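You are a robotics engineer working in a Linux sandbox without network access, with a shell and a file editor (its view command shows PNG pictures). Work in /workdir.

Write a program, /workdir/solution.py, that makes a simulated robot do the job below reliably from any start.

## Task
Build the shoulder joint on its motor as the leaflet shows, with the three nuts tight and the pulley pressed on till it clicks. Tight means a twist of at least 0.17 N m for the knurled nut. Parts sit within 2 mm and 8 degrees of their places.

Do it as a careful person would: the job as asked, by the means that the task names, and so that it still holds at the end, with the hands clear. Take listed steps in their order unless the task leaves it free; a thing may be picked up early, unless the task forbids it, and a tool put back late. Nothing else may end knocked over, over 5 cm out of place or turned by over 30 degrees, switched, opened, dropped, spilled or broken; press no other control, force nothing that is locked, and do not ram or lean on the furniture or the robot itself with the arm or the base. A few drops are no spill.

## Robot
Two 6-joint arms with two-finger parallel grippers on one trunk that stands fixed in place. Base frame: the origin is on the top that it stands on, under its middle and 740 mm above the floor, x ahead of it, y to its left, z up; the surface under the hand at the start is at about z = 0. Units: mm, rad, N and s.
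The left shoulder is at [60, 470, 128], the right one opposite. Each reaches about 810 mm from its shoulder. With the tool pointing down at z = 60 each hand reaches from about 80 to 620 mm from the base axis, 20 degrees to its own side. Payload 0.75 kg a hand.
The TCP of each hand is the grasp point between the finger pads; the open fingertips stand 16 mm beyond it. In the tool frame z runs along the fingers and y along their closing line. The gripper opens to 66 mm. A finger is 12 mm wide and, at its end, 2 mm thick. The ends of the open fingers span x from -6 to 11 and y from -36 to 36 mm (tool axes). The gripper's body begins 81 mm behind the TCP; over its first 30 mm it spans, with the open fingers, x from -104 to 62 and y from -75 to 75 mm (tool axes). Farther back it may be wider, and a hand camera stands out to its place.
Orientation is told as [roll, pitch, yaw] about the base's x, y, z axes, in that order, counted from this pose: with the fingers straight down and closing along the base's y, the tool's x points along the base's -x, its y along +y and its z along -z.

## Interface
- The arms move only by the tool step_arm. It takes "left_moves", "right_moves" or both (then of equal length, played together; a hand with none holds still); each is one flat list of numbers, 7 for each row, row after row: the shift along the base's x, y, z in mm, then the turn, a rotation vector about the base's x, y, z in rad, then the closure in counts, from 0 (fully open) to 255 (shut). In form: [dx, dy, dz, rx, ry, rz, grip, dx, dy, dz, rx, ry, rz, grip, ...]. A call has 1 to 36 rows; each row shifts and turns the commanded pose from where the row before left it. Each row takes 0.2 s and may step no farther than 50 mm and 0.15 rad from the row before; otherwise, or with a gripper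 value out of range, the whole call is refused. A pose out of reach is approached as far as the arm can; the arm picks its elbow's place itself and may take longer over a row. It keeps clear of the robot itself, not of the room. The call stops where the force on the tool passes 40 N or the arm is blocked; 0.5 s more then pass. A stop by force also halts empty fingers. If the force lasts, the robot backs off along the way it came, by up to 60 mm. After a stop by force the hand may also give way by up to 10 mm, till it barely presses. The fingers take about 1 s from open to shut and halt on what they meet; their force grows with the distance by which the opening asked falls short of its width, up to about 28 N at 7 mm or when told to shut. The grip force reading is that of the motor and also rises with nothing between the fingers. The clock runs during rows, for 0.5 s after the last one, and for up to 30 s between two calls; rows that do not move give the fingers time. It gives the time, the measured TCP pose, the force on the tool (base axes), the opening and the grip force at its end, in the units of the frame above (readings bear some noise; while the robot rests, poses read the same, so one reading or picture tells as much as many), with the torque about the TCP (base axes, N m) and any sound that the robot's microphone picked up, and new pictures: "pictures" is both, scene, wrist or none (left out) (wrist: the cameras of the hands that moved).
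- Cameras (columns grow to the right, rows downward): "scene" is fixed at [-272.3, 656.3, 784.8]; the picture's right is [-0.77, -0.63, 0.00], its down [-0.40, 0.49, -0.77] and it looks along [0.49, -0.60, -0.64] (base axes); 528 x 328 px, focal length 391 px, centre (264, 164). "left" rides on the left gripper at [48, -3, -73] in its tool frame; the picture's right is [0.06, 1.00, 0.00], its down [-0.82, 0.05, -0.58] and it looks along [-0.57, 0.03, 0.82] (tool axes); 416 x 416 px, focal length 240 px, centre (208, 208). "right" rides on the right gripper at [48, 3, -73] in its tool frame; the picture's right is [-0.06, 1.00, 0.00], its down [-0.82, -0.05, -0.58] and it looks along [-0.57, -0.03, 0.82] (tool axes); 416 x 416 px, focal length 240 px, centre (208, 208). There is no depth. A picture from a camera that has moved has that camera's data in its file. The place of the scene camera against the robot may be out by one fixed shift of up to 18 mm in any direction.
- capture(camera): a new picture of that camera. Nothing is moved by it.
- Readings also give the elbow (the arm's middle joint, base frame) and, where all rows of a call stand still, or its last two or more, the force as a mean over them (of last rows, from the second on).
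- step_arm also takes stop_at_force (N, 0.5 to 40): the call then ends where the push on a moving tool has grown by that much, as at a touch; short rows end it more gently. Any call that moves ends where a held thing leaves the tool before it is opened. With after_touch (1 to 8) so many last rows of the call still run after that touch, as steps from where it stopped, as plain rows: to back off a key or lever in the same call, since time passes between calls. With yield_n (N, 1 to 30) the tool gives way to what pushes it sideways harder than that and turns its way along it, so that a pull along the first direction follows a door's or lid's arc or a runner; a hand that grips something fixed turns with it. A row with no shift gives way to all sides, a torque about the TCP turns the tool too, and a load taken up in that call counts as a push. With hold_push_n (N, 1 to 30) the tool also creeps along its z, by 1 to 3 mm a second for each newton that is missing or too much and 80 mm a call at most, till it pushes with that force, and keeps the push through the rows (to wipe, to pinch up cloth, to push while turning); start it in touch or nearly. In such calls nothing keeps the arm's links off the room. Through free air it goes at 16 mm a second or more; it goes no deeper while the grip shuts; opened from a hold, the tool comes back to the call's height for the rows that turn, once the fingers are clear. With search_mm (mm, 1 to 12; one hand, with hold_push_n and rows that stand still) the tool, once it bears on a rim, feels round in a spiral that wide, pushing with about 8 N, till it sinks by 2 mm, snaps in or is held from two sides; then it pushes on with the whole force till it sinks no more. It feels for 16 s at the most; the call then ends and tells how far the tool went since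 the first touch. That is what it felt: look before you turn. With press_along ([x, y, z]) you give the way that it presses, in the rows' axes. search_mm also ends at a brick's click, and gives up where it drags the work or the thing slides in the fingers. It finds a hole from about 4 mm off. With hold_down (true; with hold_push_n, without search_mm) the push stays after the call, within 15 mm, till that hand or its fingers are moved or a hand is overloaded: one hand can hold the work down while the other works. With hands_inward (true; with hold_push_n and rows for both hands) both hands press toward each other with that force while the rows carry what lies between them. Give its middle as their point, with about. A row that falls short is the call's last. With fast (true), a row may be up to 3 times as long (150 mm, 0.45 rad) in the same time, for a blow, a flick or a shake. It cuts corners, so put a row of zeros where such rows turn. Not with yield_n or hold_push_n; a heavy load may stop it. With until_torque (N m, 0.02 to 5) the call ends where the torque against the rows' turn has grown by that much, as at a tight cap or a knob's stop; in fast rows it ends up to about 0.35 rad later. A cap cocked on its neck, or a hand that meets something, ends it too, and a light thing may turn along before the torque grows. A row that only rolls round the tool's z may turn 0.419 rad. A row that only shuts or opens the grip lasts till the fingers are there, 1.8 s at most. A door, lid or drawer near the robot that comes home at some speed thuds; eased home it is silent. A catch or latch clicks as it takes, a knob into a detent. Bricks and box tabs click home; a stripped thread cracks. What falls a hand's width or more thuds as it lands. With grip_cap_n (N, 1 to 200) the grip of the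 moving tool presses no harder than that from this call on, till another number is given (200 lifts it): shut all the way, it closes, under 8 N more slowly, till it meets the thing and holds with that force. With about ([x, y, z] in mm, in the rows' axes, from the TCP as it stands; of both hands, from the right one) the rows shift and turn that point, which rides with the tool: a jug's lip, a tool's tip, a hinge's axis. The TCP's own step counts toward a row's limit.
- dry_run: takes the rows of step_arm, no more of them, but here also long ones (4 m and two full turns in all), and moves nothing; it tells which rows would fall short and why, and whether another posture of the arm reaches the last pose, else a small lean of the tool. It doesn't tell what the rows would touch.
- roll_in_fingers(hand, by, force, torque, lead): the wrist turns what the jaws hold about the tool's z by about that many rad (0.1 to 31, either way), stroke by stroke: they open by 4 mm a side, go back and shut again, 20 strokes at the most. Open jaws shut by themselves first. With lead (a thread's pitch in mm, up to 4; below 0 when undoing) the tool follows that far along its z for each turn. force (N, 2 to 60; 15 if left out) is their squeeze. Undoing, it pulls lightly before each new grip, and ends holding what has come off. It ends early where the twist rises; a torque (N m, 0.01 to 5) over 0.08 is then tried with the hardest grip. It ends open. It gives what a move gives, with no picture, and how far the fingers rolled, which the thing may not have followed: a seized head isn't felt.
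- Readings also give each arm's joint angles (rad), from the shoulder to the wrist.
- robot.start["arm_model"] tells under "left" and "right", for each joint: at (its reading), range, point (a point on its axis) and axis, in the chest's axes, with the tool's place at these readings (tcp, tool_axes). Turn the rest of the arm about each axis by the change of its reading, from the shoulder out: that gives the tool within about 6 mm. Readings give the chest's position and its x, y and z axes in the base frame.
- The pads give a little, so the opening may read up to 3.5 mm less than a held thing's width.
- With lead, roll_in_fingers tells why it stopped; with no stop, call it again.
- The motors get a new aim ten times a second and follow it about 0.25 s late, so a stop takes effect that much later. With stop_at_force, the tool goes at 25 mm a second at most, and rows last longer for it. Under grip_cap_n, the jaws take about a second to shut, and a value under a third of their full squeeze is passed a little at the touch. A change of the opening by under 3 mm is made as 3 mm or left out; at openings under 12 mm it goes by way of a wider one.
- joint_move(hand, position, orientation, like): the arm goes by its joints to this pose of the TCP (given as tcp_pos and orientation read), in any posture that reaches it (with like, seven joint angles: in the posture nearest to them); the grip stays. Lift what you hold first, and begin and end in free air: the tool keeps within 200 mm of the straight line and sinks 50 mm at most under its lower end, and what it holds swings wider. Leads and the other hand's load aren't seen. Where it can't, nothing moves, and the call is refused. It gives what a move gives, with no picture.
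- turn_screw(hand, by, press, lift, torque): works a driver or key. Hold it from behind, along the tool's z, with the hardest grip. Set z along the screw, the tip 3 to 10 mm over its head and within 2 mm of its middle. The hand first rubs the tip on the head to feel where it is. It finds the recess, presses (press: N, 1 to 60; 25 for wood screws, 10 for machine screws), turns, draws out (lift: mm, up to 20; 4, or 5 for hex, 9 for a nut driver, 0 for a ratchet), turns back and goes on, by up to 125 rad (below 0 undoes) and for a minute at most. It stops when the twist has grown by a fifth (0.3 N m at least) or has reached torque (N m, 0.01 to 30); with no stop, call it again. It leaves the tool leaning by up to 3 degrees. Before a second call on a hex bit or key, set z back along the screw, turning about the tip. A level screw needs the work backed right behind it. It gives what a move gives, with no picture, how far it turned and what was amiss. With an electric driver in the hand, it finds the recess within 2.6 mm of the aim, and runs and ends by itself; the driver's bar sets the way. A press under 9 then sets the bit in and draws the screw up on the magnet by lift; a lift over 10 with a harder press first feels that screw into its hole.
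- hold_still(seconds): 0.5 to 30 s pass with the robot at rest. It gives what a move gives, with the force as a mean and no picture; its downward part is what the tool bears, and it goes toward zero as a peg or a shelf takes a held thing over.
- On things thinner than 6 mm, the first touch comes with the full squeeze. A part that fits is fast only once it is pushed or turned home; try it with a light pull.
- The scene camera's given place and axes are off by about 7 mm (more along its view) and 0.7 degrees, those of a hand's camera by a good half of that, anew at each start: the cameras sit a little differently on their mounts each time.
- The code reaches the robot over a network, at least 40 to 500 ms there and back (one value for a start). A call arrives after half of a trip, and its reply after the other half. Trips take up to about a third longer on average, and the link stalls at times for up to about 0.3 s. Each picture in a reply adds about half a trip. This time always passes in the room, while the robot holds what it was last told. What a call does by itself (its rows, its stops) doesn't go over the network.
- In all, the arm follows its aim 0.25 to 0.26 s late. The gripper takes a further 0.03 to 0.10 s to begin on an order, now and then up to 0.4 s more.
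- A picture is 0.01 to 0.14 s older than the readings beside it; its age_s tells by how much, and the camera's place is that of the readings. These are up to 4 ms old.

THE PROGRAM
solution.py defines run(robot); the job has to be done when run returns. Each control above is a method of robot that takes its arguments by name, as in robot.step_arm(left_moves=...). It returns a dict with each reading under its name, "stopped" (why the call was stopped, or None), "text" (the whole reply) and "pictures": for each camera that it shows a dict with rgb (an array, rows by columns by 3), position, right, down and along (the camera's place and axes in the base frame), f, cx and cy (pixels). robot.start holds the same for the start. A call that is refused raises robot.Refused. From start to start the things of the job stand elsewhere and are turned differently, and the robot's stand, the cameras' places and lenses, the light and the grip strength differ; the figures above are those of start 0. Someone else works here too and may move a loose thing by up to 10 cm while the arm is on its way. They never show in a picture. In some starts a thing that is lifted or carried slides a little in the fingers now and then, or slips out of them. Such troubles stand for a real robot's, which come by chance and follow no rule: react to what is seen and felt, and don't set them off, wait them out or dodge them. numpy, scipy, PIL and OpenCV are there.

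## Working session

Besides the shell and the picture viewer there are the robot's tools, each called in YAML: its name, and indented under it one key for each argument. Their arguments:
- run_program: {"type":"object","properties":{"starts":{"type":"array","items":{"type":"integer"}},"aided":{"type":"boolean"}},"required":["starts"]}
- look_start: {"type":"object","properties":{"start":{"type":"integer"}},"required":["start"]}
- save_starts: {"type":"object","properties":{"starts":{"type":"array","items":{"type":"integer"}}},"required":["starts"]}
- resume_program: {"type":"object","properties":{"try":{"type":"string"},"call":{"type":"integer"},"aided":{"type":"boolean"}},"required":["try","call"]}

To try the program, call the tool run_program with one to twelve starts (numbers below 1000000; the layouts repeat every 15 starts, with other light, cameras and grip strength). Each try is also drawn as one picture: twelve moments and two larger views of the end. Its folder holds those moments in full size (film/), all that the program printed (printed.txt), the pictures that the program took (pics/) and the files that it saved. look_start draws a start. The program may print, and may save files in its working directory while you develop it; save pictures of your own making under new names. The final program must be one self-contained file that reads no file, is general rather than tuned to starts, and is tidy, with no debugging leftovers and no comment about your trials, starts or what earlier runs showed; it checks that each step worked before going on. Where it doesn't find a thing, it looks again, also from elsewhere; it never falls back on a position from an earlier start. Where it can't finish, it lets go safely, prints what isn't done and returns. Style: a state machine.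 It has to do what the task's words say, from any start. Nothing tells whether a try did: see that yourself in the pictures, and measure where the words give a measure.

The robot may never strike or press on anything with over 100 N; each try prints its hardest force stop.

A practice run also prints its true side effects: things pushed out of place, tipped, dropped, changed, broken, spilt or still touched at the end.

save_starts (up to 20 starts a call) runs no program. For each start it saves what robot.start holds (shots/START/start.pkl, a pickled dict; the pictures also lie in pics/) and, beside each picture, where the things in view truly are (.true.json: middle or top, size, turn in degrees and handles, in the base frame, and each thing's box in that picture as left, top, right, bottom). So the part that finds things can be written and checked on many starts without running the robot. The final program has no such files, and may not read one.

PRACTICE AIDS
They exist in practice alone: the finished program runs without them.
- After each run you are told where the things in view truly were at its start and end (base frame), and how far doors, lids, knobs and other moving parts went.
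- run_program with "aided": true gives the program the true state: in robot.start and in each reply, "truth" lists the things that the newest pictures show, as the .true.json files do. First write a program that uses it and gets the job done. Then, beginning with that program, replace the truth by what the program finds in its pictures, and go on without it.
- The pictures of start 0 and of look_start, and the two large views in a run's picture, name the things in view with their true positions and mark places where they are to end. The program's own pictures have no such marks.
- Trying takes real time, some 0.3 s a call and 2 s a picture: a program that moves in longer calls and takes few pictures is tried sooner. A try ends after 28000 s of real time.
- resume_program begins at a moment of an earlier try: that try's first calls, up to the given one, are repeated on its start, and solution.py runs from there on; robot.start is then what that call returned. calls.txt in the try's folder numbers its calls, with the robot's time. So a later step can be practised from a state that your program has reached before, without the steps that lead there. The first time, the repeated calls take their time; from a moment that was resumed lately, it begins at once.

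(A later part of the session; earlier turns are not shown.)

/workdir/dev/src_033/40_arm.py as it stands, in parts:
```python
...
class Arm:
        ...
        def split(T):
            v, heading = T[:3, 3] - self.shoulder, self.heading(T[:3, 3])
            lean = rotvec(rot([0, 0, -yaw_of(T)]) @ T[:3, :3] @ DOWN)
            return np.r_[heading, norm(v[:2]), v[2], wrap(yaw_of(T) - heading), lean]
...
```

run_program:
  starts: [45,46,47,48,49,50,51,52,54,55,57,59]

```text
start 45: the program ran to its end; ended at 1272 s after 533 calls; force stops 0; side effects: none; picture: runs/034_start45/film.png
truly, at the start (base frame, mm): shoulder motor middle [174.0, -16.0, 43.0], turned -85.0 degrees; brass roller middle [-9.0, 258.0, 19.0], turned -76.0 degrees; brass roller middle [4.0, 210.0, 19.0], turned -76.0 degrees; brass roller middle [16.0, 162.0, 19.0], turned -76.0 degrees; brass roller middle [29.0, 113.0, 19.0], turned -76.0 degrees; brass roller middle [40.0, 271.0, 19.0], turned -76.0 degrees; brass roller middle [52.0, 222.0, 19.0], turned -76.0 degrees; spacer sleeve middle [65.0, 174.0, 23.0], turned -76.0 degrees; spacer sleeve middle [77.0, 126.0, 23.0], turned -76.0 degrees; spacer sleeve middle [88.0, 283.0, 23.0], turned -76.0 degrees; nylon washer middle [126.0, 138.0, 17.0], turned -76.0 degrees; orange cam middle [286.0, 122.0, 5.0], turned -99.0 degrees; orange lobed disc middle [89.0, -174.0, 5.0], turned -96.0 degrees; blue cam middle [188.0, 218.0, 5.0], turned -83.0 degrees; blue lobed disc middle [174.0, -147.0, 5.0], turned -102.0 degrees; output hub middle [-11.0, -253.0, 27.0], turned -86.0 degrees
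truly, at the end (base frame, mm): shoulder motor middle [174.0, -16.0, 43.0], turned -84.0 degrees; brass roller middle [145.0, -36.0, 55.0], turned -73.0 degrees; brass roller middle [170.0, 19.0, 55.0], turned -35.0 degrees; spacer sleeve middle [221.0, 18.0, 58.0], turned -43.0 degrees; spacer sleeve middle [179.0, -74.0, 58.0], turned -63.0 degrees; spacer sleeve middle [121.0, 8.0, 58.0], turned -66.0 degrees; blue lobed disc middle [172.0, -12.0, 60.0], turned 130.0 degrees; output hub middle [173.0, -16.0, 74.0], turned -85.0 degrees; three-armed cover middle [175.0, -30.0, 81.0], turned -85.0 degrees; knurled nut middle [121.0, 8.0, 84.0], turned -51.0 degrees; knurled nut middle [221.0, 18.0, 84.0], turned -105.0 degrees; knurled nut middle [179.0, -73.0, 84.0], turned -115.0 degrees; belt pulley middle [173.0, -16.0, 100.0], turned -72.0 degrees; peg board middle [59.0, 202.0, 11.0], turned -76.0 degrees; parts bin middle [525.0, 410.0, 63.0], turned -87.0 degrees; filament spool middle [535.0, -480.0, 31.0], turned -71.0 degrees
  106 s  the orange cam is in place
  150 s  the roller is in place
  188 s  the roller is in place
  218 s  the roller is in place
  250 s  the roller is in place
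  292 s  the roller is in place
  330 s  the roller is in place
  439 s  the orange disc is in place
  481 s  the washer is in place
  523 s  the blue cam is in place
  574 s  the blue disc is in place
  622 s  the hub is in place
  661 s  the sleeve is in place
  699 s  the sleeve is in place
  736 s  the sleeve is in place
  775 s  the cover is in place
  926 s  the nut has taken a twist of 0.24 N m
  930 s  the nut is in place
 1063 s  the nut has taken a twist of 0.26 N m
 1066 s  the nut is in place
 1220 s  the nut has taken a twist of 0.27 N m
 1224 s  the nut is in place
 1263 s  the pulley has clicked
 1267 s  the pulley is in place
The joint is built.

start 46: the program ran to its end; ended at 1494 s after 643 calls; force stops 0; side effects: none; picture: runs/034_start46/film.png
truly, at the start (base frame, mm): shoulder motor middle [175.0, -12.0, 43.0], turned -65.0 degrees; brass roller middle [66.0, 324.0, 19.0], turned -101.0 degrees; brass roller middle [56.0, 275.0, 19.0], turned -101.0 degrees; brass roller middle [46.0, 226.0, 19.0], turned -101.0 degrees; brass roller middle [37.0, 176.0, 19.0], turned -101.0 degrees; brass roller middle [115.0, 314.0, 19.0], turned -101.0 degrees; brass roller middle [105.0, 265.0, 19.0], turned -101.0 degrees; spacer sleeve middle [95.0, 216.0, 23.0], turned -101.0 degrees; spacer sleeve middle [86.0, 167.0, 23.0], turned -101.0 degrees; spacer sleeve middle [164.0, 305.0, 23.0], turned -101.0 degrees; nylon washer middle [135.0, 157.0, 17.0], turned -101.0 degrees; orange cam middle [292.0, 107.0, 5.0], turned -117.0 degrees; orange lobed disc middle [16.0, -144.0, 5.0], turned -103.0 degrees; blue cam middle [294.0, 174.0, 5.0], turned -75.0 degrees; blue lobed disc middle [126.0, -265.0, 5.0], turned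 -95.0 degrees; output hub middle [5.0, -318.0, 27.0], turned -89.0 degrees
truly, at the end (base frame, mm): shoulder motor middle [170.0, -4.0, 43.0], turned -74.0 degrees; brass roller middle [146.0, -29.0, 55.0], turned -101.0 degrees; brass roller middle [160.0, 30.0, 55.0], turned -117.0 degrees; spacer sleeve middle [114.0, 10.0, 58.0], turned -78.0 degrees; spacer sleeve middle [211.0, 38.0, 58.0], turned -81.0 degrees; orange lobed disc middle [171.0, -4.0, 49.0], turned -73.0 degrees; blue lobed disc middle [168.0, -1.0, 60.0], turned 143.0 degrees; output hub middle [170.0, -4.0, 74.0], turned -146.0 degrees; three-armed cover middle [174.0, -18.0, 81.0], turned -74.0 degrees; knurled nut middle [114.0, 10.0, 84.0], turned -79.0 degrees; knurled nut middle [210.0, 38.0, 84.0], turned -12.0 degrees; knurled nut middle [186.0, -59.0, 84.0], turned 100.0 degrees; belt pulley middle [169.0, -4.0, 100.0], turned -80.0 degrees; peg board middle [97.0, 249.0, 11.0], turned -101.0 degrees; leaflet middle [473.0, -91.0, 133.0], turned -81.0 degrees; parts bin middle [525.0, 410.0, 63.0], turned -87.0 degrees
  102 s  the orange cam is in place
  140 s  the roller is in place
  172 s  the roller is in place
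  204 s  the roller is in place
  243 s  the roller is in place
  283 s  the roller is in place
  323 s  the roller is in place
  415 s  align: the orange disc has slid in the fingers
  477 s  the orange disc is in place
  520 s  the washer is in place
  557 s  the blue cam is in place
  600 s  the blue disc is in place
  600 s  find_pins: the hub's pins cannot be seen where it stands
  681 s  the hub is in place
  734 s  the sleeve is in place
  779 s  the sleeve is in place
  823 s  the sleeve is in place
  891 s  insert: the cover sticks 11.1 mm above its seat
  913 s  the cover is in place
 1093 s  the nut has taken a twist of 0.10 N m
 1113 s  the nut has taken a twist of 0.35 N m
 1117 s  the nut is in place
 1253 s  the nut has taken a twist of 0.30 N m
 1257 s  the nut is in place
 1424 s  the nut has taken a twist of 0.19 N m
 1438 s  the nut has taken a twist of 0.27 N m
 1442 s  the nut is in place
 1486 s  the pulley has clicked
 1489 s  the pulley is in place
The joint is built.

start 47: the program ran to its end; ended at 1328 s after 553 calls; force stops 0; side effects: none; picture: runs/034_start47/film.png
truly, at the start (base frame, mm): shoulder motor middle [195.0, -22.0, 43.0], turned -103.0 degrees; brass roller middle [76.0, 276.0, 19.0], turned -87.0 degrees; brass roller middle [79.0, 226.0, 19.0], turned -87.0 degrees; brass roller middle [82.0, 176.0, 19.0], turned -87.0 degrees; brass roller middle [85.0, 126.0, 19.0], turned -87.0 degrees; brass roller middle [126.0, 279.0, 19.0], turned -87.0 degrees; brass roller middle [129.0, 229.0, 19.0], turned -87.0 degrees; spacer sleeve middle [132.0, 179.0, 23.0], turned -87.0 degrees; spacer sleeve middle [135.0, 129.0, 23.0], turned -87.0 degrees; spacer sleeve middle [176.0, 282.0, 23.0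], turned -87.0 degrees; nylon washer middle [184.0, 132.0, 17.0], turned -87.0 degrees; orange cam middle [335.0, 15.0, 5.0], turned -75.0 degrees; orange lobed disc middle [105.0, -198.0, 5.0], turned -90.0 degrees; blue cam middle [278.0, 145.0, 5.0], turned -88.0 degrees; blue lobed disc middle [113.0, -293.0, 5.0], turned -83.0 degrees; output hub middle [12.0, -255.0, 27.0], turned -88.0 degrees
truly, at the end (base frame, mm): shoulder motor middle [195.0, -21.0, 43.0], turned -99.0 degrees; brass roller middle [222.0, -43.0, 55.0], turned -68.0 degrees; brass roller middle [162.0, -33.0, 55.0], turned -53.0 degrees; brass roller middle [200.0, 13.0, 55.0], turned -55.0 degrees; brass roller middle [228.0, -9.0, 55.0], turned -162.0 degrees; spacer sleeve middle [150.0, 16.0, 58.0], turned -83.0 degrees; spacer sleeve middle [249.0, -1.0, 58.0], turned -101.0 degrees; blue lobed disc middle [197.0, -20.0, 60.0], turned -27.0 degrees; output hub middle [195.0, -21.0, 74.0], turned -99.0 degrees; three-armed cover middle [193.0, -35.0, 81.0], turned -99.0 degrees; knurled nut middle [185.0, -78.0, 84.0], turned -140.0 degrees; knurled nut middle [249.0, -1.0, 84.0], turned -14.0 degrees; knurled nut middle [150.0, 16.0, 84.0], turned -144.0 degrees; belt pulley middle [195.0, -21.0, 100.0], turned -46.0 degrees; peg board middle [130.0, 213.0, 11.0], turned -88.0 degrees; parts bin middle [525.0, 410.0, 63.0], turned -87.0 degrees
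  106 s  the orange cam is in place
  139 s  the roller is in place
  178 s  the roller is in place
  219 s  the roller is in place
  254 s  the roller is in place
  285 s  the roller is in place
  318 s  the roller is in place
  437 s  the orange disc is in place
  479 s  the washer is in place
  516 s  the blue cam is in place
  558 s  the blue disc is in place
  606 s  the hub is in place
  646 s  the sleeve is in place
  694 s  the sleeve is in place
  733 s  the sleeve is in place
  778 s  the cover is in place
  941 s  the nut has taken a twist of 0.33 N m
  945 s  the nut is in place
 1110 s  the nut has taken a twist of 0.28 N m
 1114 s  the nut is in place
 1279 s  the nut has taken a twist of 0.32 N m
 1283 s  the nut is in place
 1320 s  the pulley has clicked
 1324 s  the pulley is in place
The joint is built.

start 48: the program ran to its end; ended at 1551 s after 611 calls; force stops 0; side effects: none; picture: runs/034_start48/film.png
truly, at the start (base frame, mm): shoulder motor middle [142.0, 16.0, 43.0], turned -90.0 degrees; brass roller middle [23.0, 284.0, 19.0], turned -78.0 degrees; brass roller middle [33.0, 235.0, 19.0], turned -78.0 degrees; brass roller middle [44.0, 187.0, 19.0], turned -78.0 degrees; brass roller middle [54.0, 138.0, 19.0], turned -78.0 degrees; brass roller middle [72.0, 295.0, 19.0], turned -78.0 degrees; brass roller middle [82.0, 246.0, 19.0], turned -78.0 degrees; spacer sleeve middle [92.0, 197.0, 23.0], turned -78.0 degrees; spacer sleeve middle [103.0, 148.0, 23.0], turned -78.0 degrees; spacer sleeve middle [120.0, 305.0, 23.0], turned -78.0 degrees; nylon washer middle [152.0, 159.0, 17.0], turned -78.0 degrees; orange cam middle [288.0, -2.0, 5.0], turned -99.0 degrees; orange lobed disc middle [109.0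, -137.0, 5.0], turned -116.0 degrees; blue cam middle [309.0, 53.0, 5.0], turned -88.0 degrees; blue lobed disc middle [128.0, -287.0, 5.0], turned -100.0 degrees; output hub middle [1.0, -218.0, 27.0], turned -88.0 degrees
truly, at the end (base frame, mm): shoulder motor middle [142.0, 19.0, 43.0], turned -92.0 degrees; brass roller middle [110.0, 2.0, 55.0], turned 20.0 degrees; brass roller middle [143.0, 54.0, 55.0], turned -63.0 degrees; spacer sleeve middle [193.0, 46.0, 58.0], turned -54.0 degrees; spacer sleeve middle [140.0, -39.0, 58.0], turned -80.0 degrees; spacer sleeve middle [92.0, 49.0, 58.0], turned -5.0 degrees; orange lobed disc middle [143.0, 17.0, 49.0], turned -165.0 degrees; blue lobed disc middle [141.0, 22.0, 60.0], turned 124.0 degrees; output hub middle [142.0, 18.0, 74.0], turned -94.0 degrees; three-armed cover middle [155.0, 25.0, 81.0], turned 28.0 degrees; knurled nut middle [92.0, 49.0, 84.0], turned 26.0 degrees; knurled nut middle [140.0, -39.0, 84.0], turned -90.0 degrees; knurled nut middle [193.0, 46.0, 84.0], turned -166.0 degrees; belt pulley middle [142.0, 18.0, 100.0], turned -69.0 degrees; peg board middle [87.0, 226.0, 11.0], turned -79.0 degrees; parts bin middle [525.0, 410.0, 63.0], turned -87.0 degrees
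  110 s  the orange cam is in place
  149 s  the roller is in place
  185 s  the roller is in place
  220 s  the roller is in place
  262 s  the roller is in place
  300 s  the roller is in place
  343 s  the roller is in place
  463 s  the orange disc is in place
  506 s  the washer is in place
  540 s  the blue cam is in place
  586 s  the blue disc is in place
  640 s  the hub is in place
  689 s  the sleeve is in place
  720 s  survey: no sleeve was found
  818 s  the sleeve is in place
  867 s  the sleeve is in place
  910 s  the cover is in place
 1059 s  the nut has taken a twist of 0.26 N m
 1063 s  the nut is in place
 1209 s  the nut has taken a twist of 0.22 N m
 1213 s  the nut is in place
 1497 s  the nut has taken a twist of 0.22 N m
 1501 s  the nut is in place
 1543 s  the pulley has clicked
 1547 s  the pulley is in place
The joint is built.

start 49: the program ran to its end; ended at 243 s after 70 calls; force stops 0; side effects: none; picture: runs/034_start49/film.png
truly, at the start (base frame, mm): shoulder motor middle [143.0, 10.0, 43.0], turned -85.0 degrees; brass roller middle [18.0, 288.0, 19.0], turned -68.0 degrees; brass roller middle [37.0, 242.0, 19.0], turned -68.0 degrees; brass roller middle [56.0, 195.0, 19.0], turned -68.0 degrees; brass roller middle [75.0, 149.0, 19.0], turned -68.0 degrees; brass roller middle [65.0, 307.0, 19.0], turned -68.0 degrees; brass roller middle [84.0, 261.0, 19.0], turned -68.0 degrees; spacer sleeve middle [103.0, 214.0, 23.0], turned -68.0 degrees; spacer sleeve middle [122.0, 168.0, 23.0], turned -68.0 degrees; spacer sleeve middle [111.0, 326.0, 23.0], turned -68.0 degrees; nylon washer middle [168.0, 187.0, 17.0], turned -68.0 degrees; orange cam middle [230.0, 125.0, 5.0], turned -123.0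 degrees; orange lobed disc middle [7.0, -92.0, 5.0], turned -96.0 degrees; blue cam middle [237.0, 208.0, 5.0], turned -88.0 degrees; blue lobed disc middle [50.0, -260.0, 5.0], turned -90.0 degrees; output hub middle [108.0, -333.0, 27.0], turned -81.0 degrees
truly, at the end (base frame, mm): shoulder motor middle [143.0, 10.0, 43.0], turned -85.0 degrees; brass roller middle [18.0, 288.0, 19.0], turned -68.0 degrees; brass roller middle [37.0, 242.0, 19.0], turned -68.0 degrees; brass roller middle [56.0, 195.0, 19.0], turned -68.0 degrees; brass roller middle [75.0, 149.0, 19.0], turned -68.0 degrees; brass roller middle [65.0, 307.0, 19.0], turned -68.0 degrees; brass roller middle [84.0, 261.0, 19.0], turned -68.0 degrees; spacer sleeve middle [103.0, 214.0, 23.0], turned -68.0 degrees; spacer sleeve middle [122.0, 168.0, 23.0], turned -68.0 degrees; spacer sleeve middle [111.0, 326.0, 23.0], turned -68.0 degrees; nylon washer middle [168.0, 187.0, 17.0], turned -68.0 degrees; orange cam middle [232.0, 331.0, 5.0], turned -3.0 degrees; orange lobed disc middle [7.0, -92.0, 5.0], turned -96.0 degrees; blue cam middle [237.0, 208.0, 5.0], turned -88.0 degrees; blue lobed disc middle [50.0, -260.0, 5.0], turned -90.0 degrees; output hub middle [108.0, -333.0, 27.0], turned -81.0 degrees
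   17 s  next_part: the left camera got too few clear views of the motor
   60 s  approach: the orange cam is not as it was seen
   97 s  plan_grip: the orange cam cannot go to its seat from where it is
  152 s  carry: the motor is not where it was
  161 s  carry: a pose is out of reach
  161 s  carry: a pose is out of reach
  178 s  plan_grip: the orange cam cannot go to its seat from where it is
  211 s  plan_grip: the orange cam cannot go to its seat from where it is
  240 s  plan_grip: the orange cam cannot go to its seat from where it is
Not done: orange cam, roller, roller, roller, roller, roller, roller, orange disc, washer, blue cam, blue disc, hub, sleeve, sleeve, sleeve, cover, nut, nut, nut, pulley

start 50: the program ran to its end; ended at 1376 s after 528 calls; force stops 0; side effects: none; picture: runs/034_start50/film.png
truly, at the start (base frame, mm): shoulder motor middle [171.0, 4.0, 43.0], turned -87.0 degrees; spacer sleeve middle [118.0, 183.0, 23.0], turned -95.0 degrees; spacer sleeve middle [114.0, 134.0, 23.0], turned -95.0 degrees; nylon washer middle [163.0, 129.0, 17.0], turned -95.0 degrees; orange cam middle [354.0, 37.0, 5.0], turned -106.0 degrees; orange lobed disc middle [56.0, -183.0, 5.0], turned -98.0 degrees; blue cam middle [353.0, 115.0, 5.0], turned -118.0 degrees; blue lobed disc middle [64.0, -274.0, 5.0], turned -73.0 degrees; output hub middle [193.0, -386.0, 27.0], turned -92.0 degrees; three-armed cover middle [255.0, -186.0, 9.0], turned -65.0 degrees; knurled nut middle [307.0, 226.0, 7.0], turned -111.0 degrees; knurled nut middle [256.0, 286.0, 7.0], turned -114.0 degrees; knurled nut middle [325.0, 276.0, 7.0], turned -119.0 degrees; belt pulley middle [341.0, -313.0, 8.0], turned -74.0 degrees; leaflet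 middle [539.0, 75.0, 133.0], turned -91.0 degrees; peg board middle [120.0, 208.0, 11.0], turned -95.0 degrees
truly, at the end (base frame, mm): shoulder motor middle [170.0, 5.0, 43.0], turned -87.0 degrees; brass roller middle [171.0, -30.0, 55.0], turned -77.0 degrees; brass roller middle [168.0, 41.0, 55.0], turned -63.0 degrees; brass roller middle [140.0, -14.0, 55.0], turned -77.0 degrees; spacer sleeve middle [118.0, 31.0, 58.0], turned -78.0 degrees; spacer sleeve middle [173.0, -52.0, 58.0], turned -90.0 degrees; spacer sleeve middle [218.0, 38.0, 58.0], turned -93.0 degrees; orange lobed disc middle [172.0, 4.0, 48.0], turned -161.0 degrees; blue lobed disc middle [168.0, 9.0, 60.0], turned 129.0 degrees; output hub middle [170.0, 6.0, 74.0], turned -17.0 degrees; three-armed cover middle [171.0, -9.0, 81.0], turned -87.0 degrees; knurled nut middle [118.0, 31.0, 84.0], turned -122.0 degrees; knurled nut middle [173.0, -53.0, 84.0], turned -173.0 degrees; knurled nut middle [218.0, 37.0, 84.0], turned -47.0 degrees; belt pulley middle [170.0, 6.0, 100.0], turned -143.0 degrees; peg board middle [119.0, 213.0, 11.0], turned -95.0 degrees
  110 s  the orange cam is in place
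  143 s  the roller is in place
  178 s  the roller is in place
  216 s  the roller is in place
  249 s  the roller is in place
  280 s  the roller is in place
  312 s  the roller is in place
  422 s  the orange disc is in place
  470 s  the washer is in place
  502 s  the blue cam is in place
  549 s  the blue disc is in place
  579 s  take: the right arm stopped short (stopped in row 8 (right hand): the held thing left the tool; the commanded pose is now the measured one)
  664 s  the hub is in place
  711 s  the sleeve is in place
  749 s  the sleeve is in place
  790 s  the sleeve is in place
  838 s  the cover is in place
  987 s  the nut has taken a twist of 0.29 N m
  990 s  the nut is in place
 1150 s  the nut has taken a twist of 0.27 N m
 1154 s  the nut is in place
 1315 s  the nut has taken a twist of 0.22 N m
 1319 s  the nut is in place
 1368 s  the pulley has clicked
 1372 s  the pulley is in place
The joint is built.

start 51: the program ran to its end; ended at 1341 s after 554 calls; force stops 0; side effects: none; picture: runs/034_start51/film.png
truly, at the start (base frame, mm): shoulder motor middle [179.0, -15.0, 43.0], turned -76.0 degrees; brass roller middle [7.0, 260.0, 19.0], turned -77.0 degrees; brass roller middle [18.0, 211.0, 19.0], turned -77.0 degrees; brass roller middle [29.0, 162.0, 19.0], turned -77.0 degrees; brass roller middle [40.0, 113.0, 19.0], turned -77.0 degrees; brass roller middle [56.0, 271.0, 19.0], turned -77.0 degrees; brass roller middle [67.0, 222.0, 19.0], turned -77.0 degrees; spacer sleeve middle [78.0, 173.0, 23.0], turned -77.0 degrees; spacer sleeve middle [89.0, 124.0, 23.0], turned -77.0 degrees; spacer sleeve middle [105.0, 282.0, 23.0], turned -77.0 degrees; nylon washer middle [138.0, 136.0, 17.0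], turned -77.0 degrees; orange cam middle [344.0, 10.0, 5.0], turned -65.0 degrees; orange lobed disc middle [41.0, -139.0, 5.0], turned -111.0 degrees; blue cam middle [224.0, 106.0, 5.0], turned -123.0 degrees; blue lobed disc middle [112.0, -285.0, 5.0], turned -101.0 degrees; output hub middle [-11.0, -250.0, 27.0], turned -75.0 degrees
truly, at the end (base frame, mm): shoulder motor middle [177.0, -14.0, 43.0], turned -75.0 degrees; brass roller middle [152.0, -38.0, 55.0], turned 154.0 degrees; brass roller middle [168.0, 21.0, 55.0], turned -76.0 degrees; brass roller middle [143.0, -4.0, 55.0], turned -51.0 degrees; spacer sleeve middle [219.0, 27.0, 58.0], turned -84.0 degrees; spacer sleeve middle [122.0, 2.0, 58.0], turned -58.0 degrees; blue lobed disc middle [175.0, -11.0, 60.0], turned 139.0 degrees; output hub middle [178.0, -13.0, 74.0], turned -80.0 degrees; three-armed cover middle [181.0, -27.0, 81.0], turned -75.0 degrees; knurled nut middle [192.0, -70.0, 84.0], turned -137.0 degrees; knurled nut middle [121.0, 2.0, 84.0], turned -50.0 degrees; knurled nut middle [219.0, 27.0, 84.0], turned -118.0 degrees; belt pulley middle [177.0, -13.0, 100.0], turned -31.0 degrees; peg board middle [72.0, 204.0, 11.0], turned -78.0 degrees; parts bin middle [525.0, 410.0, 63.0], turned -87.0 degrees; leaflet middle [496.0, 54.0, 133.0], turned -88.0 degrees
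  106 s  the orange cam is in place
  148 s  the roller is in place
  184 s  the roller is in place
  226 s  the roller is in place
  257 s  the roller is in place
  299 s  the roller is in place
  343 s  the roller is in place
  452 s  the orange disc is in place
  493 s  the washer is in place
  533 s  the blue cam is in place
  585 s  the blue disc is in place
  638 s  the hub is in place
  687 s  the sleeve is in place
  729 s  the sleeve is in place
  773 s  the sleeve is in place
  814 s  the cover is in place
  956 s  the nut has taken a twist of 0.26 N m
  960 s  the nut is in place
  960 s  plan_grip: the nut cannot go to its seat from where it is
 1127 s  the nut has taken a twist of 0.30 N m
 1131 s  the nut is in place
 1285 s  the nut has taken a twist of 0.26 N m
 1289 s  the nut is in place
 1332 s  the pulley has clicked
 1336 s  the pulley is in place
The joint is built.

start 52: the program ran to its end; ended at 1267 s after 515 calls; force stops 0; side effects: none; picture: runs/034_start52/film.png
truly, at the start (base frame, mm): shoulder motor middle [188.0, 17.0, 43.0], turned -83.0 degrees; brass roller middle [28.0, 312.0, 19.0], turned -96.0 degrees; brass roller middle [23.0, 263.0, 19.0], turned -96.0 degrees; brass roller middle [18.0, 213.0, 19.0], turned -96.0 degrees; brass roller middle [12.0, 163.0, 19.0], turned -96.0 degrees; brass roller middle [78.0, 307.0, 19.0], turned -96.0 degrees; brass roller middle [73.0, 257.0, 19.0], turned -96.0 degrees; spacer sleeve middle [67.0, 208.0, 23.0], turned -96.0 degrees; spacer sleeve middle [62.0, 158.0, 23.0], turned -96.0 degrees; spacer sleeve middle [128.0, 302.0, 23.0], turned -96.0 degrees; nylon washer middle [112.0, 153.0, 17.0], turned -96.0 degrees; orange cam middle [321.0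, 118.0, 5.0], turned -89.0 degrees; orange lobed disc middle [126.0, -114.0, 5.0], turned -99.0 degrees; blue cam middle [364.0, 61.0, 5.0], turned -70.0 degrees; blue lobed disc middle [112.0, -273.0, 5.0], turned -102.0 degrees; output hub middle [-1.0, -275.0, 27.0], turned -95.0 degrees
truly, at the end (base frame, mm): shoulder motor middle [186.0, 17.0, 43.0], turned -84.0 degrees; brass roller middle [158.0, -3.0, 55.0], turned -110.0 degrees; brass roller middle [183.0, 52.0, 55.0], turned -88.0 degrees; spacer sleeve middle [233.0, 51.0, 58.0], turned -55.0 degrees; spacer sleeve middle [133.0, 41.0, 58.0], turned -64.0 degrees; spacer sleeve middle [192.0, -40.0, 58.0], turned -105.0 degrees; blue lobed disc middle [185.0, 21.0, 60.0], turned 133.0 degrees; output hub middle [186.0, 17.0, 74.0], turned -155.0 degrees; three-armed cover middle [188.0, 3.0, 81.0], turned -84.0 degrees; knurled nut middle [192.0, -40.0, 84.0], turned -132.0 degrees; knurled nut middle [133.0, 41.0, 84.0], turned -143.0 degrees; knurled nut middle [233.0, 52.0, 84.0], turned -100.0 degrees; belt pulley middle [186.0, 17.0, 100.0], turned -140.0 degrees; peg board middle [70.0, 237.0, 11.0], turned -96.0 degrees; parts bin middle [525.0, 410.0, 63.0], turned -87.0 degrees; filament spool middle [535.0, -480.0, 31.0], turned -71.0 degrees
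  101 s  the orange cam is in place
  139 s  the roller is in place
  183 s  the roller is in place
  218 s  the roller is in place
  253 s  the roller is in place
  284 s  the roller is in place
  322 s  the roller is in place
  428 s  the orange disc is in place
  467 s  the washer is in place
  506 s  the blue cam is in place
  551 s  the blue disc is in place
  614 s  the hub is in place
  663 s  the sleeve is in place
  695 s  the sleeve is in place
  731 s  the sleeve is in place
  775 s  the cover is in place
  911 s  the nut has taken a twist of 0.26 N m
  915 s  the nut is in place
 1058 s  the nut has taken a twist of 0.26 N m
 1062 s  the nut is in place
 1210 s  the nut has taken a twist of 0.28 N m
 1214 s  the nut is in place
 1258 s  the pulley has clicked
 1262 s  the pulley is in place
The joint is built.

start 54: the program ran to its end; ended at 975 s after 290 calls; force stops 0; side effects: none; picture: runs/034_start54/film.png
truly, at the start (base frame, mm): shoulder motor middle [200.0, -16.0, 43.0], turned -70.0 degrees; brass roller middle [29.0, 295.0, 19.0], turned -101.0 degrees; brass roller middle [19.0, 246.0, 19.0], turned -101.0 degrees; brass roller middle [9.0, 197.0, 19.0], turned -101.0 degrees; brass roller middle [78.0, 286.0, 19.0], turned -101.0 degrees; spacer sleeve middle [58.0, 188.0, 23.0], turned -101.0 degrees; spacer sleeve middle [48.0, 139.0, 23.0], turned -101.0 degrees; spacer sleeve middle [127.0, 276.0, 23.0], turned -101.0 degrees; nylon washer middle [97.0, 129.0, 17.0], turned -101.0 degrees; orange cam middle [208.0, 101.0, 5.0], turned -66.0 degrees; orange lobed disc middle [9.0, -124.0, 5.0], turned -109.0 degrees; blue cam middle [279.0, 106.0, 5.0], turned -57.0 degrees; blue lobed disc middle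 [27.0, -278.0, 5.0], turned -76.0 degrees; output hub middle [231.0, -378.0, 27.0], turned -108.0 degrees; three-armed cover middle [227.0, -202.0, 9.0], turned -71.0 degrees; knurled nut middle [231.0, 229.0, 7.0], turned -94.0 degrees
truly, at the end (base frame, mm): shoulder motor middle [199.0, -16.0, 43.0], turned -68.0 degrees; brass roller middle [212.0, -49.0, 55.0], turned -35.0 degrees; brass roller middle [186.0, 17.0, 55.0], turned -95.0 degrees; brass roller middle [222.0, 11.0, 55.0], turned -88.0 degrees; brass roller middle [234.0, -22.0, 55.0], turned -61.0 degrees; spacer sleeve middle [58.0, 189.0, 23.0], turned -102.0 degrees; spacer sleeve middle [48.0, 140.0, 23.0], turned -102.0 degrees; spacer sleeve middle [127.0, 277.0, 23.0], turned -102.0 degrees; nylon washer middle [199.0, -16.0, 54.0], turned -100.0 degrees; orange lobed disc middle [200.0, -20.0, 49.0], turned 74.0 degrees; blue cam middle [198.0, -14.0, 60.0], turned -69.0 degrees; blue lobed disc middle [197.0, -13.0, 60.0], turned 147.0 degrees; output hub middle [178.0, -271.0, 18.0], turned -176.0 degrees; three-armed cover middle [227.0, -202.0, 9.0], turned -71.0 degrees; knurled nut middle [231.0, 229.0, 7.0], turned -94.0 degrees; knurled nut middle [212.0, 294.0, 7.0], turned -80.0 degrees
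  105 s  the orange cam is in place
  143 s  the roller is in place
  176 s  the roller is in place
  209 s  the roller is in place
  240 s  the roller is in place
  283 s  the roller is in place
  320 s  the roller is in place
  445 s  the orange disc is in place
  479 s  the washer is in place
  509 s  the blue cam is in place
  553 s  the blue disc is in place
  615 s  take: the right arm stopped short (stopped in row 9 (right hand): the held thing left the tool; the commanded pose is now the measured one)
  654 s  survey: no hub was found
  700 s  survey: no hub was found
  747 s  survey: no hub was found
  796 s  survey: no hub was found
  836 s  survey: no hub was found
  881 s  survey: no hub was found
  925 s  survey: no hub was found
  970 s  survey: no hub was found
Not done: hub, sleeve, sleeve, sleeve, cover, nut, nut, nut, pulley

start 55: the program ran to its end; ended at 1548 s after 583 calls; force stops 0; side effects: joint pulley is still touched; picture: runs/034_start55/film.png
truly, at the start (base frame, mm): shoulder motor middle [147.0, -1.0, 43.0], turned -101.0 degrees; brass roller middle [90.0, 332.0, 19.0], turned -117.0 degrees; brass roller middle [68.0, 287.0, 19.0], turned -117.0 degrees; brass roller middle [45.0, 243.0, 19.0], turned -117.0 degrees; brass roller middle [23.0, 198.0, 19.0], turned -117.0 degrees; brass roller middle [135.0, 310.0, 19.0], turned -117.0 degrees; brass roller middle [112.0, 265.0, 19.0], turned -117.0 degrees; spacer sleeve middle [90.0, 220.0, 23.0], turned -117.0 degrees; spacer sleeve middle [67.0, 175.0, 23.0], turned -117.0 degrees; spacer sleeve middle [179.0, 287.0, 23.0], turned -117.0 degrees; nylon washer middle [112.0, 153.0, 17.0], turned -117.0 degrees; orange cam middle [298.0, 6.0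, 5.0], turned -122.0 degrees; orange lobed disc middle [94.0, -197.0, 5.0], turned -121.0 degrees; blue cam middle [280.0, 98.0, 5.0], turned -71.0 degrees; blue lobed disc middle [0.0, -137.0, 5.0], turned -68.0 degrees; output hub middle [101.0, -335.0, 27.0], turned -115.0 degrees
truly, at the end (base frame, mm): shoulder motor middle [147.0, -2.0, 43.0], turned -100.0 degrees; brass roller middle [153.0, 32.0, 55.0], turned -121.0 degrees; brass roller middle [114.0, -14.0, 55.0], turned -56.0 degrees; spacer sleeve middle [137.0, -59.0, 58.0], turned -116.0 degrees; spacer sleeve middle [102.0, 35.0, 58.0], turned -51.0 degrees; spacer sleeve middle [201.0, 18.0, 58.0], turned -129.0 degrees; blue lobed disc middle [145.0, 0.0, 60.0], turned -171.0 degrees; output hub middle [147.0, -2.0, 74.0], turned -99.0 degrees; three-armed cover middle [145.0, -16.0, 81.0], turned -100.0 degrees; knurled nut middle [103.0, 35.0, 84.0], turned -44.0 degrees; knurled nut middle [137.0, -59.0, 84.0], turned -154.0 degrees; knurled nut middle [202.0, 18.0, 84.0], turned -165.0 degrees; belt pulley middle [253.0, -312.0, 205.0], turned -108.0 degrees; peg board middle [101.0, 245.0, 11.0], turned -117.0 degrees; leaflet middle [440.0, 86.0, 133.0], turned -95.0 degrees; parts bin middle [525.0, 410.0, 63.0], turned -87.0 degrees
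  120 s  the orange cam is in place
  164 s  the roller is in place
  203 s  the roller is in place
  252 s  the roller is in place
  288 s  the roller is in place
  330 s  the roller is in place
  364 s  the roller is in place
  483 s  the orange disc is in place
  520 s  the washer is in place
  562 s  the blue cam is in place
  616 s  the blue disc is in place
  616 s  find_pins: the hub's pins cannot be seen where it stands
  704 s  the hub is in place
  755 s  the sleeve is in place
  805 s  the sleeve is in place
  852 s  the sleeve is in place
  903 s  the cover is in place
 1069 s  the nut has taken a twist of 0.27 N m
 1073 s  the nut is in place
 1250 s  the nut has taken a twist of 0.21 N m
 1254 s  the nut is in place
 1487 s  the nut has taken a twist of 0.22 N m
 1491 s  the nut is in place
 1526 s  the pulley has clicked
 1543 s  the pulley is in place
The joint is built.

start 57: the program ran to its end; ended at 1380 s after 511 calls; force stops 0; side effects: none; picture: runs/034_start57/film.png
truly, at the start (base frame, mm): shoulder motor middle [218.0, 32.0, 43.0], turned -74.0 degrees; brass roller middle [7.0, 320.0, 19.0], turned -86.0 degrees; brass roller middle [11.0, 270.0, 19.0], turned -86.0 degrees; brass roller middle [14.0, 220.0, 19.0], turned -86.0 degrees; brass roller middle [18.0, 170.0, 19.0], turned -86.0 degrees; brass roller middle [57.0, 324.0, 19.0], turned -86.0 degrees; brass roller middle [61.0, 274.0, 19.0], turned -86.0 degrees; spacer sleeve middle [64.0, 224.0, 23.0], turned -86.0 degrees; spacer sleeve middle [68.0, 174.0, 23.0], turned -86.0 degrees; spacer sleeve middle [107.0, 327.0, 23.0], turned -86.0 degrees; nylon washer middle [118.0, 178.0, 17.0], turned -86.0 degrees; orange cam middle [287.0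, 193.0, 5.0], turned -70.0 degrees; orange lobed disc middle [77.0, -81.0, 5.0], turned -82.0 degrees; blue cam middle [212.0, 212.0, 5.0], turned -95.0 degrees; blue lobed disc middle [14.0, -194.0, 5.0], turned -85.0 degrees; output hub middle [113.0, -317.0, 27.0], turned -110.0 degrees
truly, at the end (base frame, mm): shoulder motor middle [217.0, 33.0, 43.0], turned -74.0 degrees; brass roller middle [207.0, 66.0, 55.0], turned -56.0 degrees; brass roller middle [227.0, -1.0, 55.0], turned -41.0 degrees; brass roller middle [192.0, 7.0, 55.0], turned -67.0 degrees; brass roller middle [183.0, 41.0, 55.0], turned -55.0 degrees; spacer sleeve middle [233.0, -23.0, 58.0], turned -74.0 degrees; spacer sleeve middle [161.0, 46.0, 58.0], turned -70.0 degrees; orange lobed disc middle [216.0, 31.0, 49.0], turned -4.0 degrees; blue lobed disc middle [215.0, 36.0, 60.0], turned 140.0 degrees; output hub middle [217.0, 32.0, 74.0], turned -150.0 degrees; three-armed cover middle [221.0, 18.0, 82.0], turned -74.0 degrees; knurled nut middle [257.0, 74.0, 85.0], turned 22.0 degrees; knurled nut middle [160.0, 46.0, 84.0], turned -125.0 degrees; knurled nut middle [233.0, -23.0, 84.0], turned -165.0 degrees; belt pulley middle [216.0, 32.0, 100.0], turned -66.0 degrees; peg board middle [63.0, 259.0, 11.0], turned -87.0 degrees
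  112 s  the orange cam is in place
  156 s  the roller is in place
  196 s  the roller is in place
  231 s  the roller is in place
  269 s  the roller is in place
  303 s  the roller is in place
  345 s  the roller is in place
  459 s  the orange disc is in place
  499 s  the washer is in place
  535 s  the blue cam is in place
  579 s  the blue disc is in place
  579 s  find_pins: the hub's pins cannot be seen where it stands
  596 s  approach: the hub is not as it was seen
  685 s  the hub is in place
  726 s  the sleeve is in place
  764 s  the sleeve is in place
  809 s  the sleeve is in place
  861 s  the cover is in place
 1022 s  the nut has taken a twist of 0.22 N m
 1026 s  the nut is in place
 1174 s  the nut has taken a twist of 0.27 N m
 1178 s  the nut is in place
 1323 s  the nut has taken a twist of 0.24 N m
 1327 s  the nut is in place
 1372 s  the pulley has clicked
 1376 s  the pulley is in place
The joint is built.

start 59: the program ran to its end; ended at 1377 s after 508 calls; force stops 0; side effects: none; picture: runs/034_start59/film.png
truly, at the start (base frame, mm): shoulder motor middle [175.0, -20.0, 43.0], turned -98.0 degrees; brass roller middle [53.0, 280.0, 19.0], turned -105.0 degrees; brass roller middle [41.0, 232.0, 19.0], turned -105.0 degrees; brass roller middle [28.0, 184.0, 19.0], turned -105.0 degrees; brass roller middle [15.0, 135.0, 19.0], turned -105.0 degrees; brass roller middle [102.0, 268.0, 19.0], turned -105.0 degrees; brass roller middle [89.0, 219.0, 19.0], turned -105.0 degrees; spacer sleeve middle [76.0, 171.0, 23.0], turned -105.0 degrees; spacer sleeve middle [64.0, 123.0, 23.0], turned -105.0 degrees; spacer sleeve middle [150.0, 255.0, 23.0], turned -105.0 degrees; nylon washer middle [112.0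, 110.0, 17.0], turned -105.0 degrees; orange cam middle [253.0, 131.0, 5.0], turned -121.0 degrees; orange lobed disc middle [19.0, -134.0, 5.0], turned -67.0 degrees; blue cam middle [305.0, 126.0, 5.0], turned -83.0 degrees; blue lobed disc middle [97.0, -275.0, 5.0], turned -33.0 degrees; output hub middle [8.0, -324.0, 27.0], turned -97.0 degrees
truly, at the end (base frame, mm): shoulder motor middle [170.0, -17.0, 43.0], turned -101.0 degrees; brass roller middle [177.0, 18.0, 55.0], turned -59.0 degrees; brass roller middle [137.0, -28.0, 55.0], turned -92.0 degrees; brass roller middle [204.0, -6.0, 55.0], turned -162.0 degrees; spacer sleeve middle [127.0, 21.0, 58.0], turned -95.0 degrees; spacer sleeve middle [225.0, 2.0, 58.0], turned 150.0 degrees; spacer sleeve middle [159.0, -74.0, 58.0], turned -117.0 degrees; orange lobed disc middle [170.0, -17.0, 49.0], turned -103.0 degrees; blue lobed disc middle [169.0, -15.0, 60.0], turned -173.0 degrees; output hub middle [170.0, -17.0, 74.0], turned -101.0 degrees; three-armed cover middle [167.0, -31.0, 81.0], turned -101.0 degrees; knurled nut middle [225.0, 2.0, 84.0], turned -21.0 degrees; knurled nut middle [159.0, -74.0, 84.0], turned -129.0 degrees; knurled nut middle [127.0, 21.0, 84.0], turned -66.0 degrees; belt pulley middle [170.0, -17.0, 100.0], turned -90.0 degrees; peg board middle [82.0, 200.0, 11.0], turned -105.0 degrees
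  112 s  the orange cam is in place
  148 s  the roller is in place
  192 s  the roller is in place
  225 s  the roller is in place
  266 s  the roller is in place
  303 s  the roller is in place
  340 s  the roller is in place
  457 s  the orange disc is in place
  500 s  the washer is in place
  536 s  the blue cam is in place
  580 s  the blue disc is in place
  580 s  find_pins: the hub's pins cannot be seen where it stands
  664 s  the hub is in place
  714 s  the sleeve is in place
  756 s  the sleeve is in place
  795 s  the sleeve is in place
  836 s  the cover is in place
  990 s  the nut has taken a twist of 0.28 N m
  994 s  the nut is in place
 1154 s  the nut has taken a twist of 0.35 N m
 1158 s  the nut is in place
 1326 s  the nut has taken a twist of 0.35 N m
 1330 s  the nut is in place
 1369 s  the pulley has clicked
 1372 s  the pulley is in place
The joint is built.
```

```bash
cd /workdir/runs; ls 034_start49/pics | grep png | tr '\n' ' ' | cut -c1-300; echo; ls 034_start55/pics | grep png | tail -12 | tr '\n' ' '; tail -22 034_start55/calls.txt | tr '\n' ';'; echo; ls 034_start54/pics | grep png | awk -F_ '$1>205 && $1<260' | tr '\n' ' '; grep -n " 5[5-9][0-9]\.\| 6[0-3][0-9]\." 034_start54/calls.txt | cut -d: -f2 | tr '\n' ';'
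```

```text
000_left.png 000_right.png 000_scene.png 003_left.png 004_left.png 006_left.png 007_left.png 009_left.png 012_left.png 013_left.png 015_left.png 017_left.png 019_left.png 021_left.png 024_left.png 027_left.png 029_left.png 031_left.png 033_left.png 035_left.png 037_left.png 038_left.png 041_left.png

600_left.png 612_left.png 626_left.png 629_right.png 630_right.png 631_right.png 632_right.png 633_right.png 640_right.png 641_right.png 642_right.png 644_right.png 562 1483.8 s step_arm;563 1485.4 s step_arm;564 1487.0 s step_arm;565 1491.2 s step_arm;566 1497.1 s step_arm;567 1497.8 s dry_run;568 1501.4 s step_arm;569 1504.4 s step_arm;570 1507.5 s step_arm;571 1512.7 s step_arm;572 1514.3 s step_arm;573 1515.7 s step_arm;574 1517.3 s step_arm;575 1519.5 s step_arm;576 1521.7 s step_arm;577 1523.9 s step_arm;578 1526.1 s step_arm;579 1530.1 s step_arm;580 1532.4 s step_arm;581 1537.3 s step_arm;582 1542.9 s step_arm;583 1547.4 s step_arm;
206_right.png 209_left.png 210_left.png 212_left.png 214_left.png 215_left.png 221_left.png 223_left.png 224_left.png 226_left.png 227_left.png 228_left.png 236_left.png 240_right.png 241_right.png 243_right.png 244_right.png 245_right.png 253_right.png 254_right.png 255_right.png 256_right.png 258_right.png 259_right.png 209 553.0 s step_arm;210 558.3 s step_arm;211 563.6 s step_arm;212 570.2 s step_arm;213 576.8 s step_arm;214 582.1 s step_arm;215 587.3 s step_arm;216 590.3 s dry_run;217 595.5 s step_arm;218 595.8 s dry_run;219 601.0 s step_arm;220 601.8 s dry_run;221 609.3 s step_arm;222 612.2 s step_arm;223 615.3 s step_arm;224 619.4 s step_arm;225 620.2 s joint_move;226 624.2 s step_arm;227 629.6 s step_arm;228 636.2 s step_arm;
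```

View /workdir/runs/034_start55/film.png

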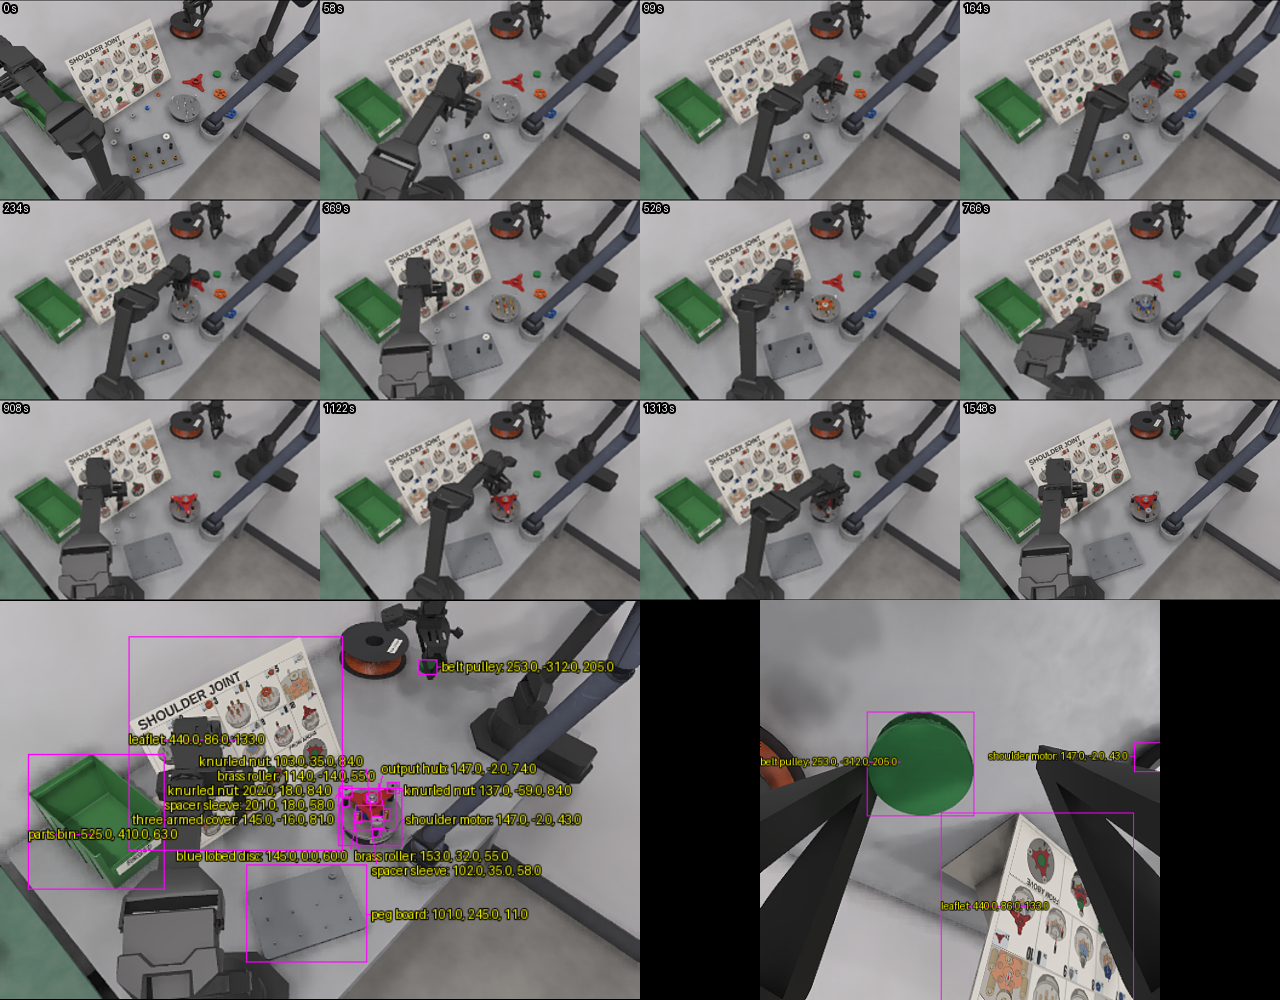

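save_starts:
  starts: [49,54,55,50]

```text
shots/49: start.pkl, pics/000_scene.true.json, pics/000_right.true.json, pics/000_left.true.json
shots/54: start.pkl, pics/000_scene.true.json, pics/000_right.true.json, pics/000_left.true.json
shots/55: start.pkl, pics/000_scene.true.json, pics/000_right.true.json, pics/000_left.true.json
shots/50: start.pkl, pics/000_scene.true.json, pics/000_right.true.json, pics/000_left.true.json
```

```bash
cd /workdir/runs; cat > /workdir/dev/mk.py <<'E'
import sys,cv2,numpy as np
out,cols=sys.argv[1],int(sys.argv[2]); ims=[]
for f in sys.argv[3:]:
    im=np.ascontiguousarray(cv2.imread(f)[::-1,::-1]); cv2.putText(im,f.split('/')[-1],(3,14),0,.5,(0,255,255)); ims.append(im)
while len(ims)%cols: ims.append(0*ims[0])
cv2.imwrite(out,np.vstack([np.hstack(ims[i:i+cols]) for i in range(0,len(ims),cols)]))
E
python3 ../dev/mk.py /tmp/p55.png 4 034_start55/pics/{630,631,632,633,640,641,642,644}_right.png; python3 ../dev/mk.py /tmp/p49.png 4 034_start49/pics/{003,004,006,007,009,012,013,015}_left.png; ls 034_start54/pics | grep png | awk -F_ '$1>228' | tr '\n' ' '; ls 034_start49/pics | grep png | wc -l; head -22 034_start49/calls.txt | tr '\n' ';'
```

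```text
236_left.png 240_right.png 241_right.png 243_right.png 244_right.png 245_right.png 253_right.png 254_right.png 255_right.png 256_right.png 258_right.png 259_right.png 260_right.png 262_right.png 264_right.png 267_right.png 268_right.png 269_right.png 270_right.png 272_right.png 273_right.png 274_right.png 276_right.png 277_right.png 278_right.png 279_right.png 280_right.png 281_right.png 283_right.png 284_right.png 285_right.png 286_right.png 287_right.png 289_left.png 291_left.png 292_left.png 293_left.png 294_left.png 295_left.png 296_left.png 297_left.png 300_right.png 301_right.png 302_right.png 303_right.png 304_right.png 305_right.png 306_right.png 308_right.png 309_right.png 310_right.png 311_right.png 312_right.png 313_right.png 314_right.png 315_right.png 316_right.png 318_right.png 319_right.png 320_right.png 321_right.png 322_right.png 323_right.png 324_right.png 325_right.png 327_right.png 328_right.png 329_right.png 330_right.png 331_right.png 332_right.png 333_right.png 334_right.png 335_right.png 337_right.png 338_right.png 339_right.png 340_right.png 341_right.png 342_right.png 343_right.png 47
1 2.0 s joint_move;2 3.3 s joint_move;3 5.0 s step_arm;4 6.7 s step_arm;5 8.4 s step_arm;6 12.6 s step_arm;7 17.2 s step_arm;8 19.3 s step_arm;9 21.9 s step_arm;10 27.5 s step_arm;11 33.7 s step_arm;12 40.4 s step_arm;13 45.7 s step_arm;14 50.7 s step_arm;15 53.2 s dry_run;16 60.3 s step_arm;17 62.5 s step_arm;18 68.8 s step_arm;19 74.3 s step_arm;20 80.5 s step_arm;21 87.2 s step_arm;22 92.4 s step_arm;
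```

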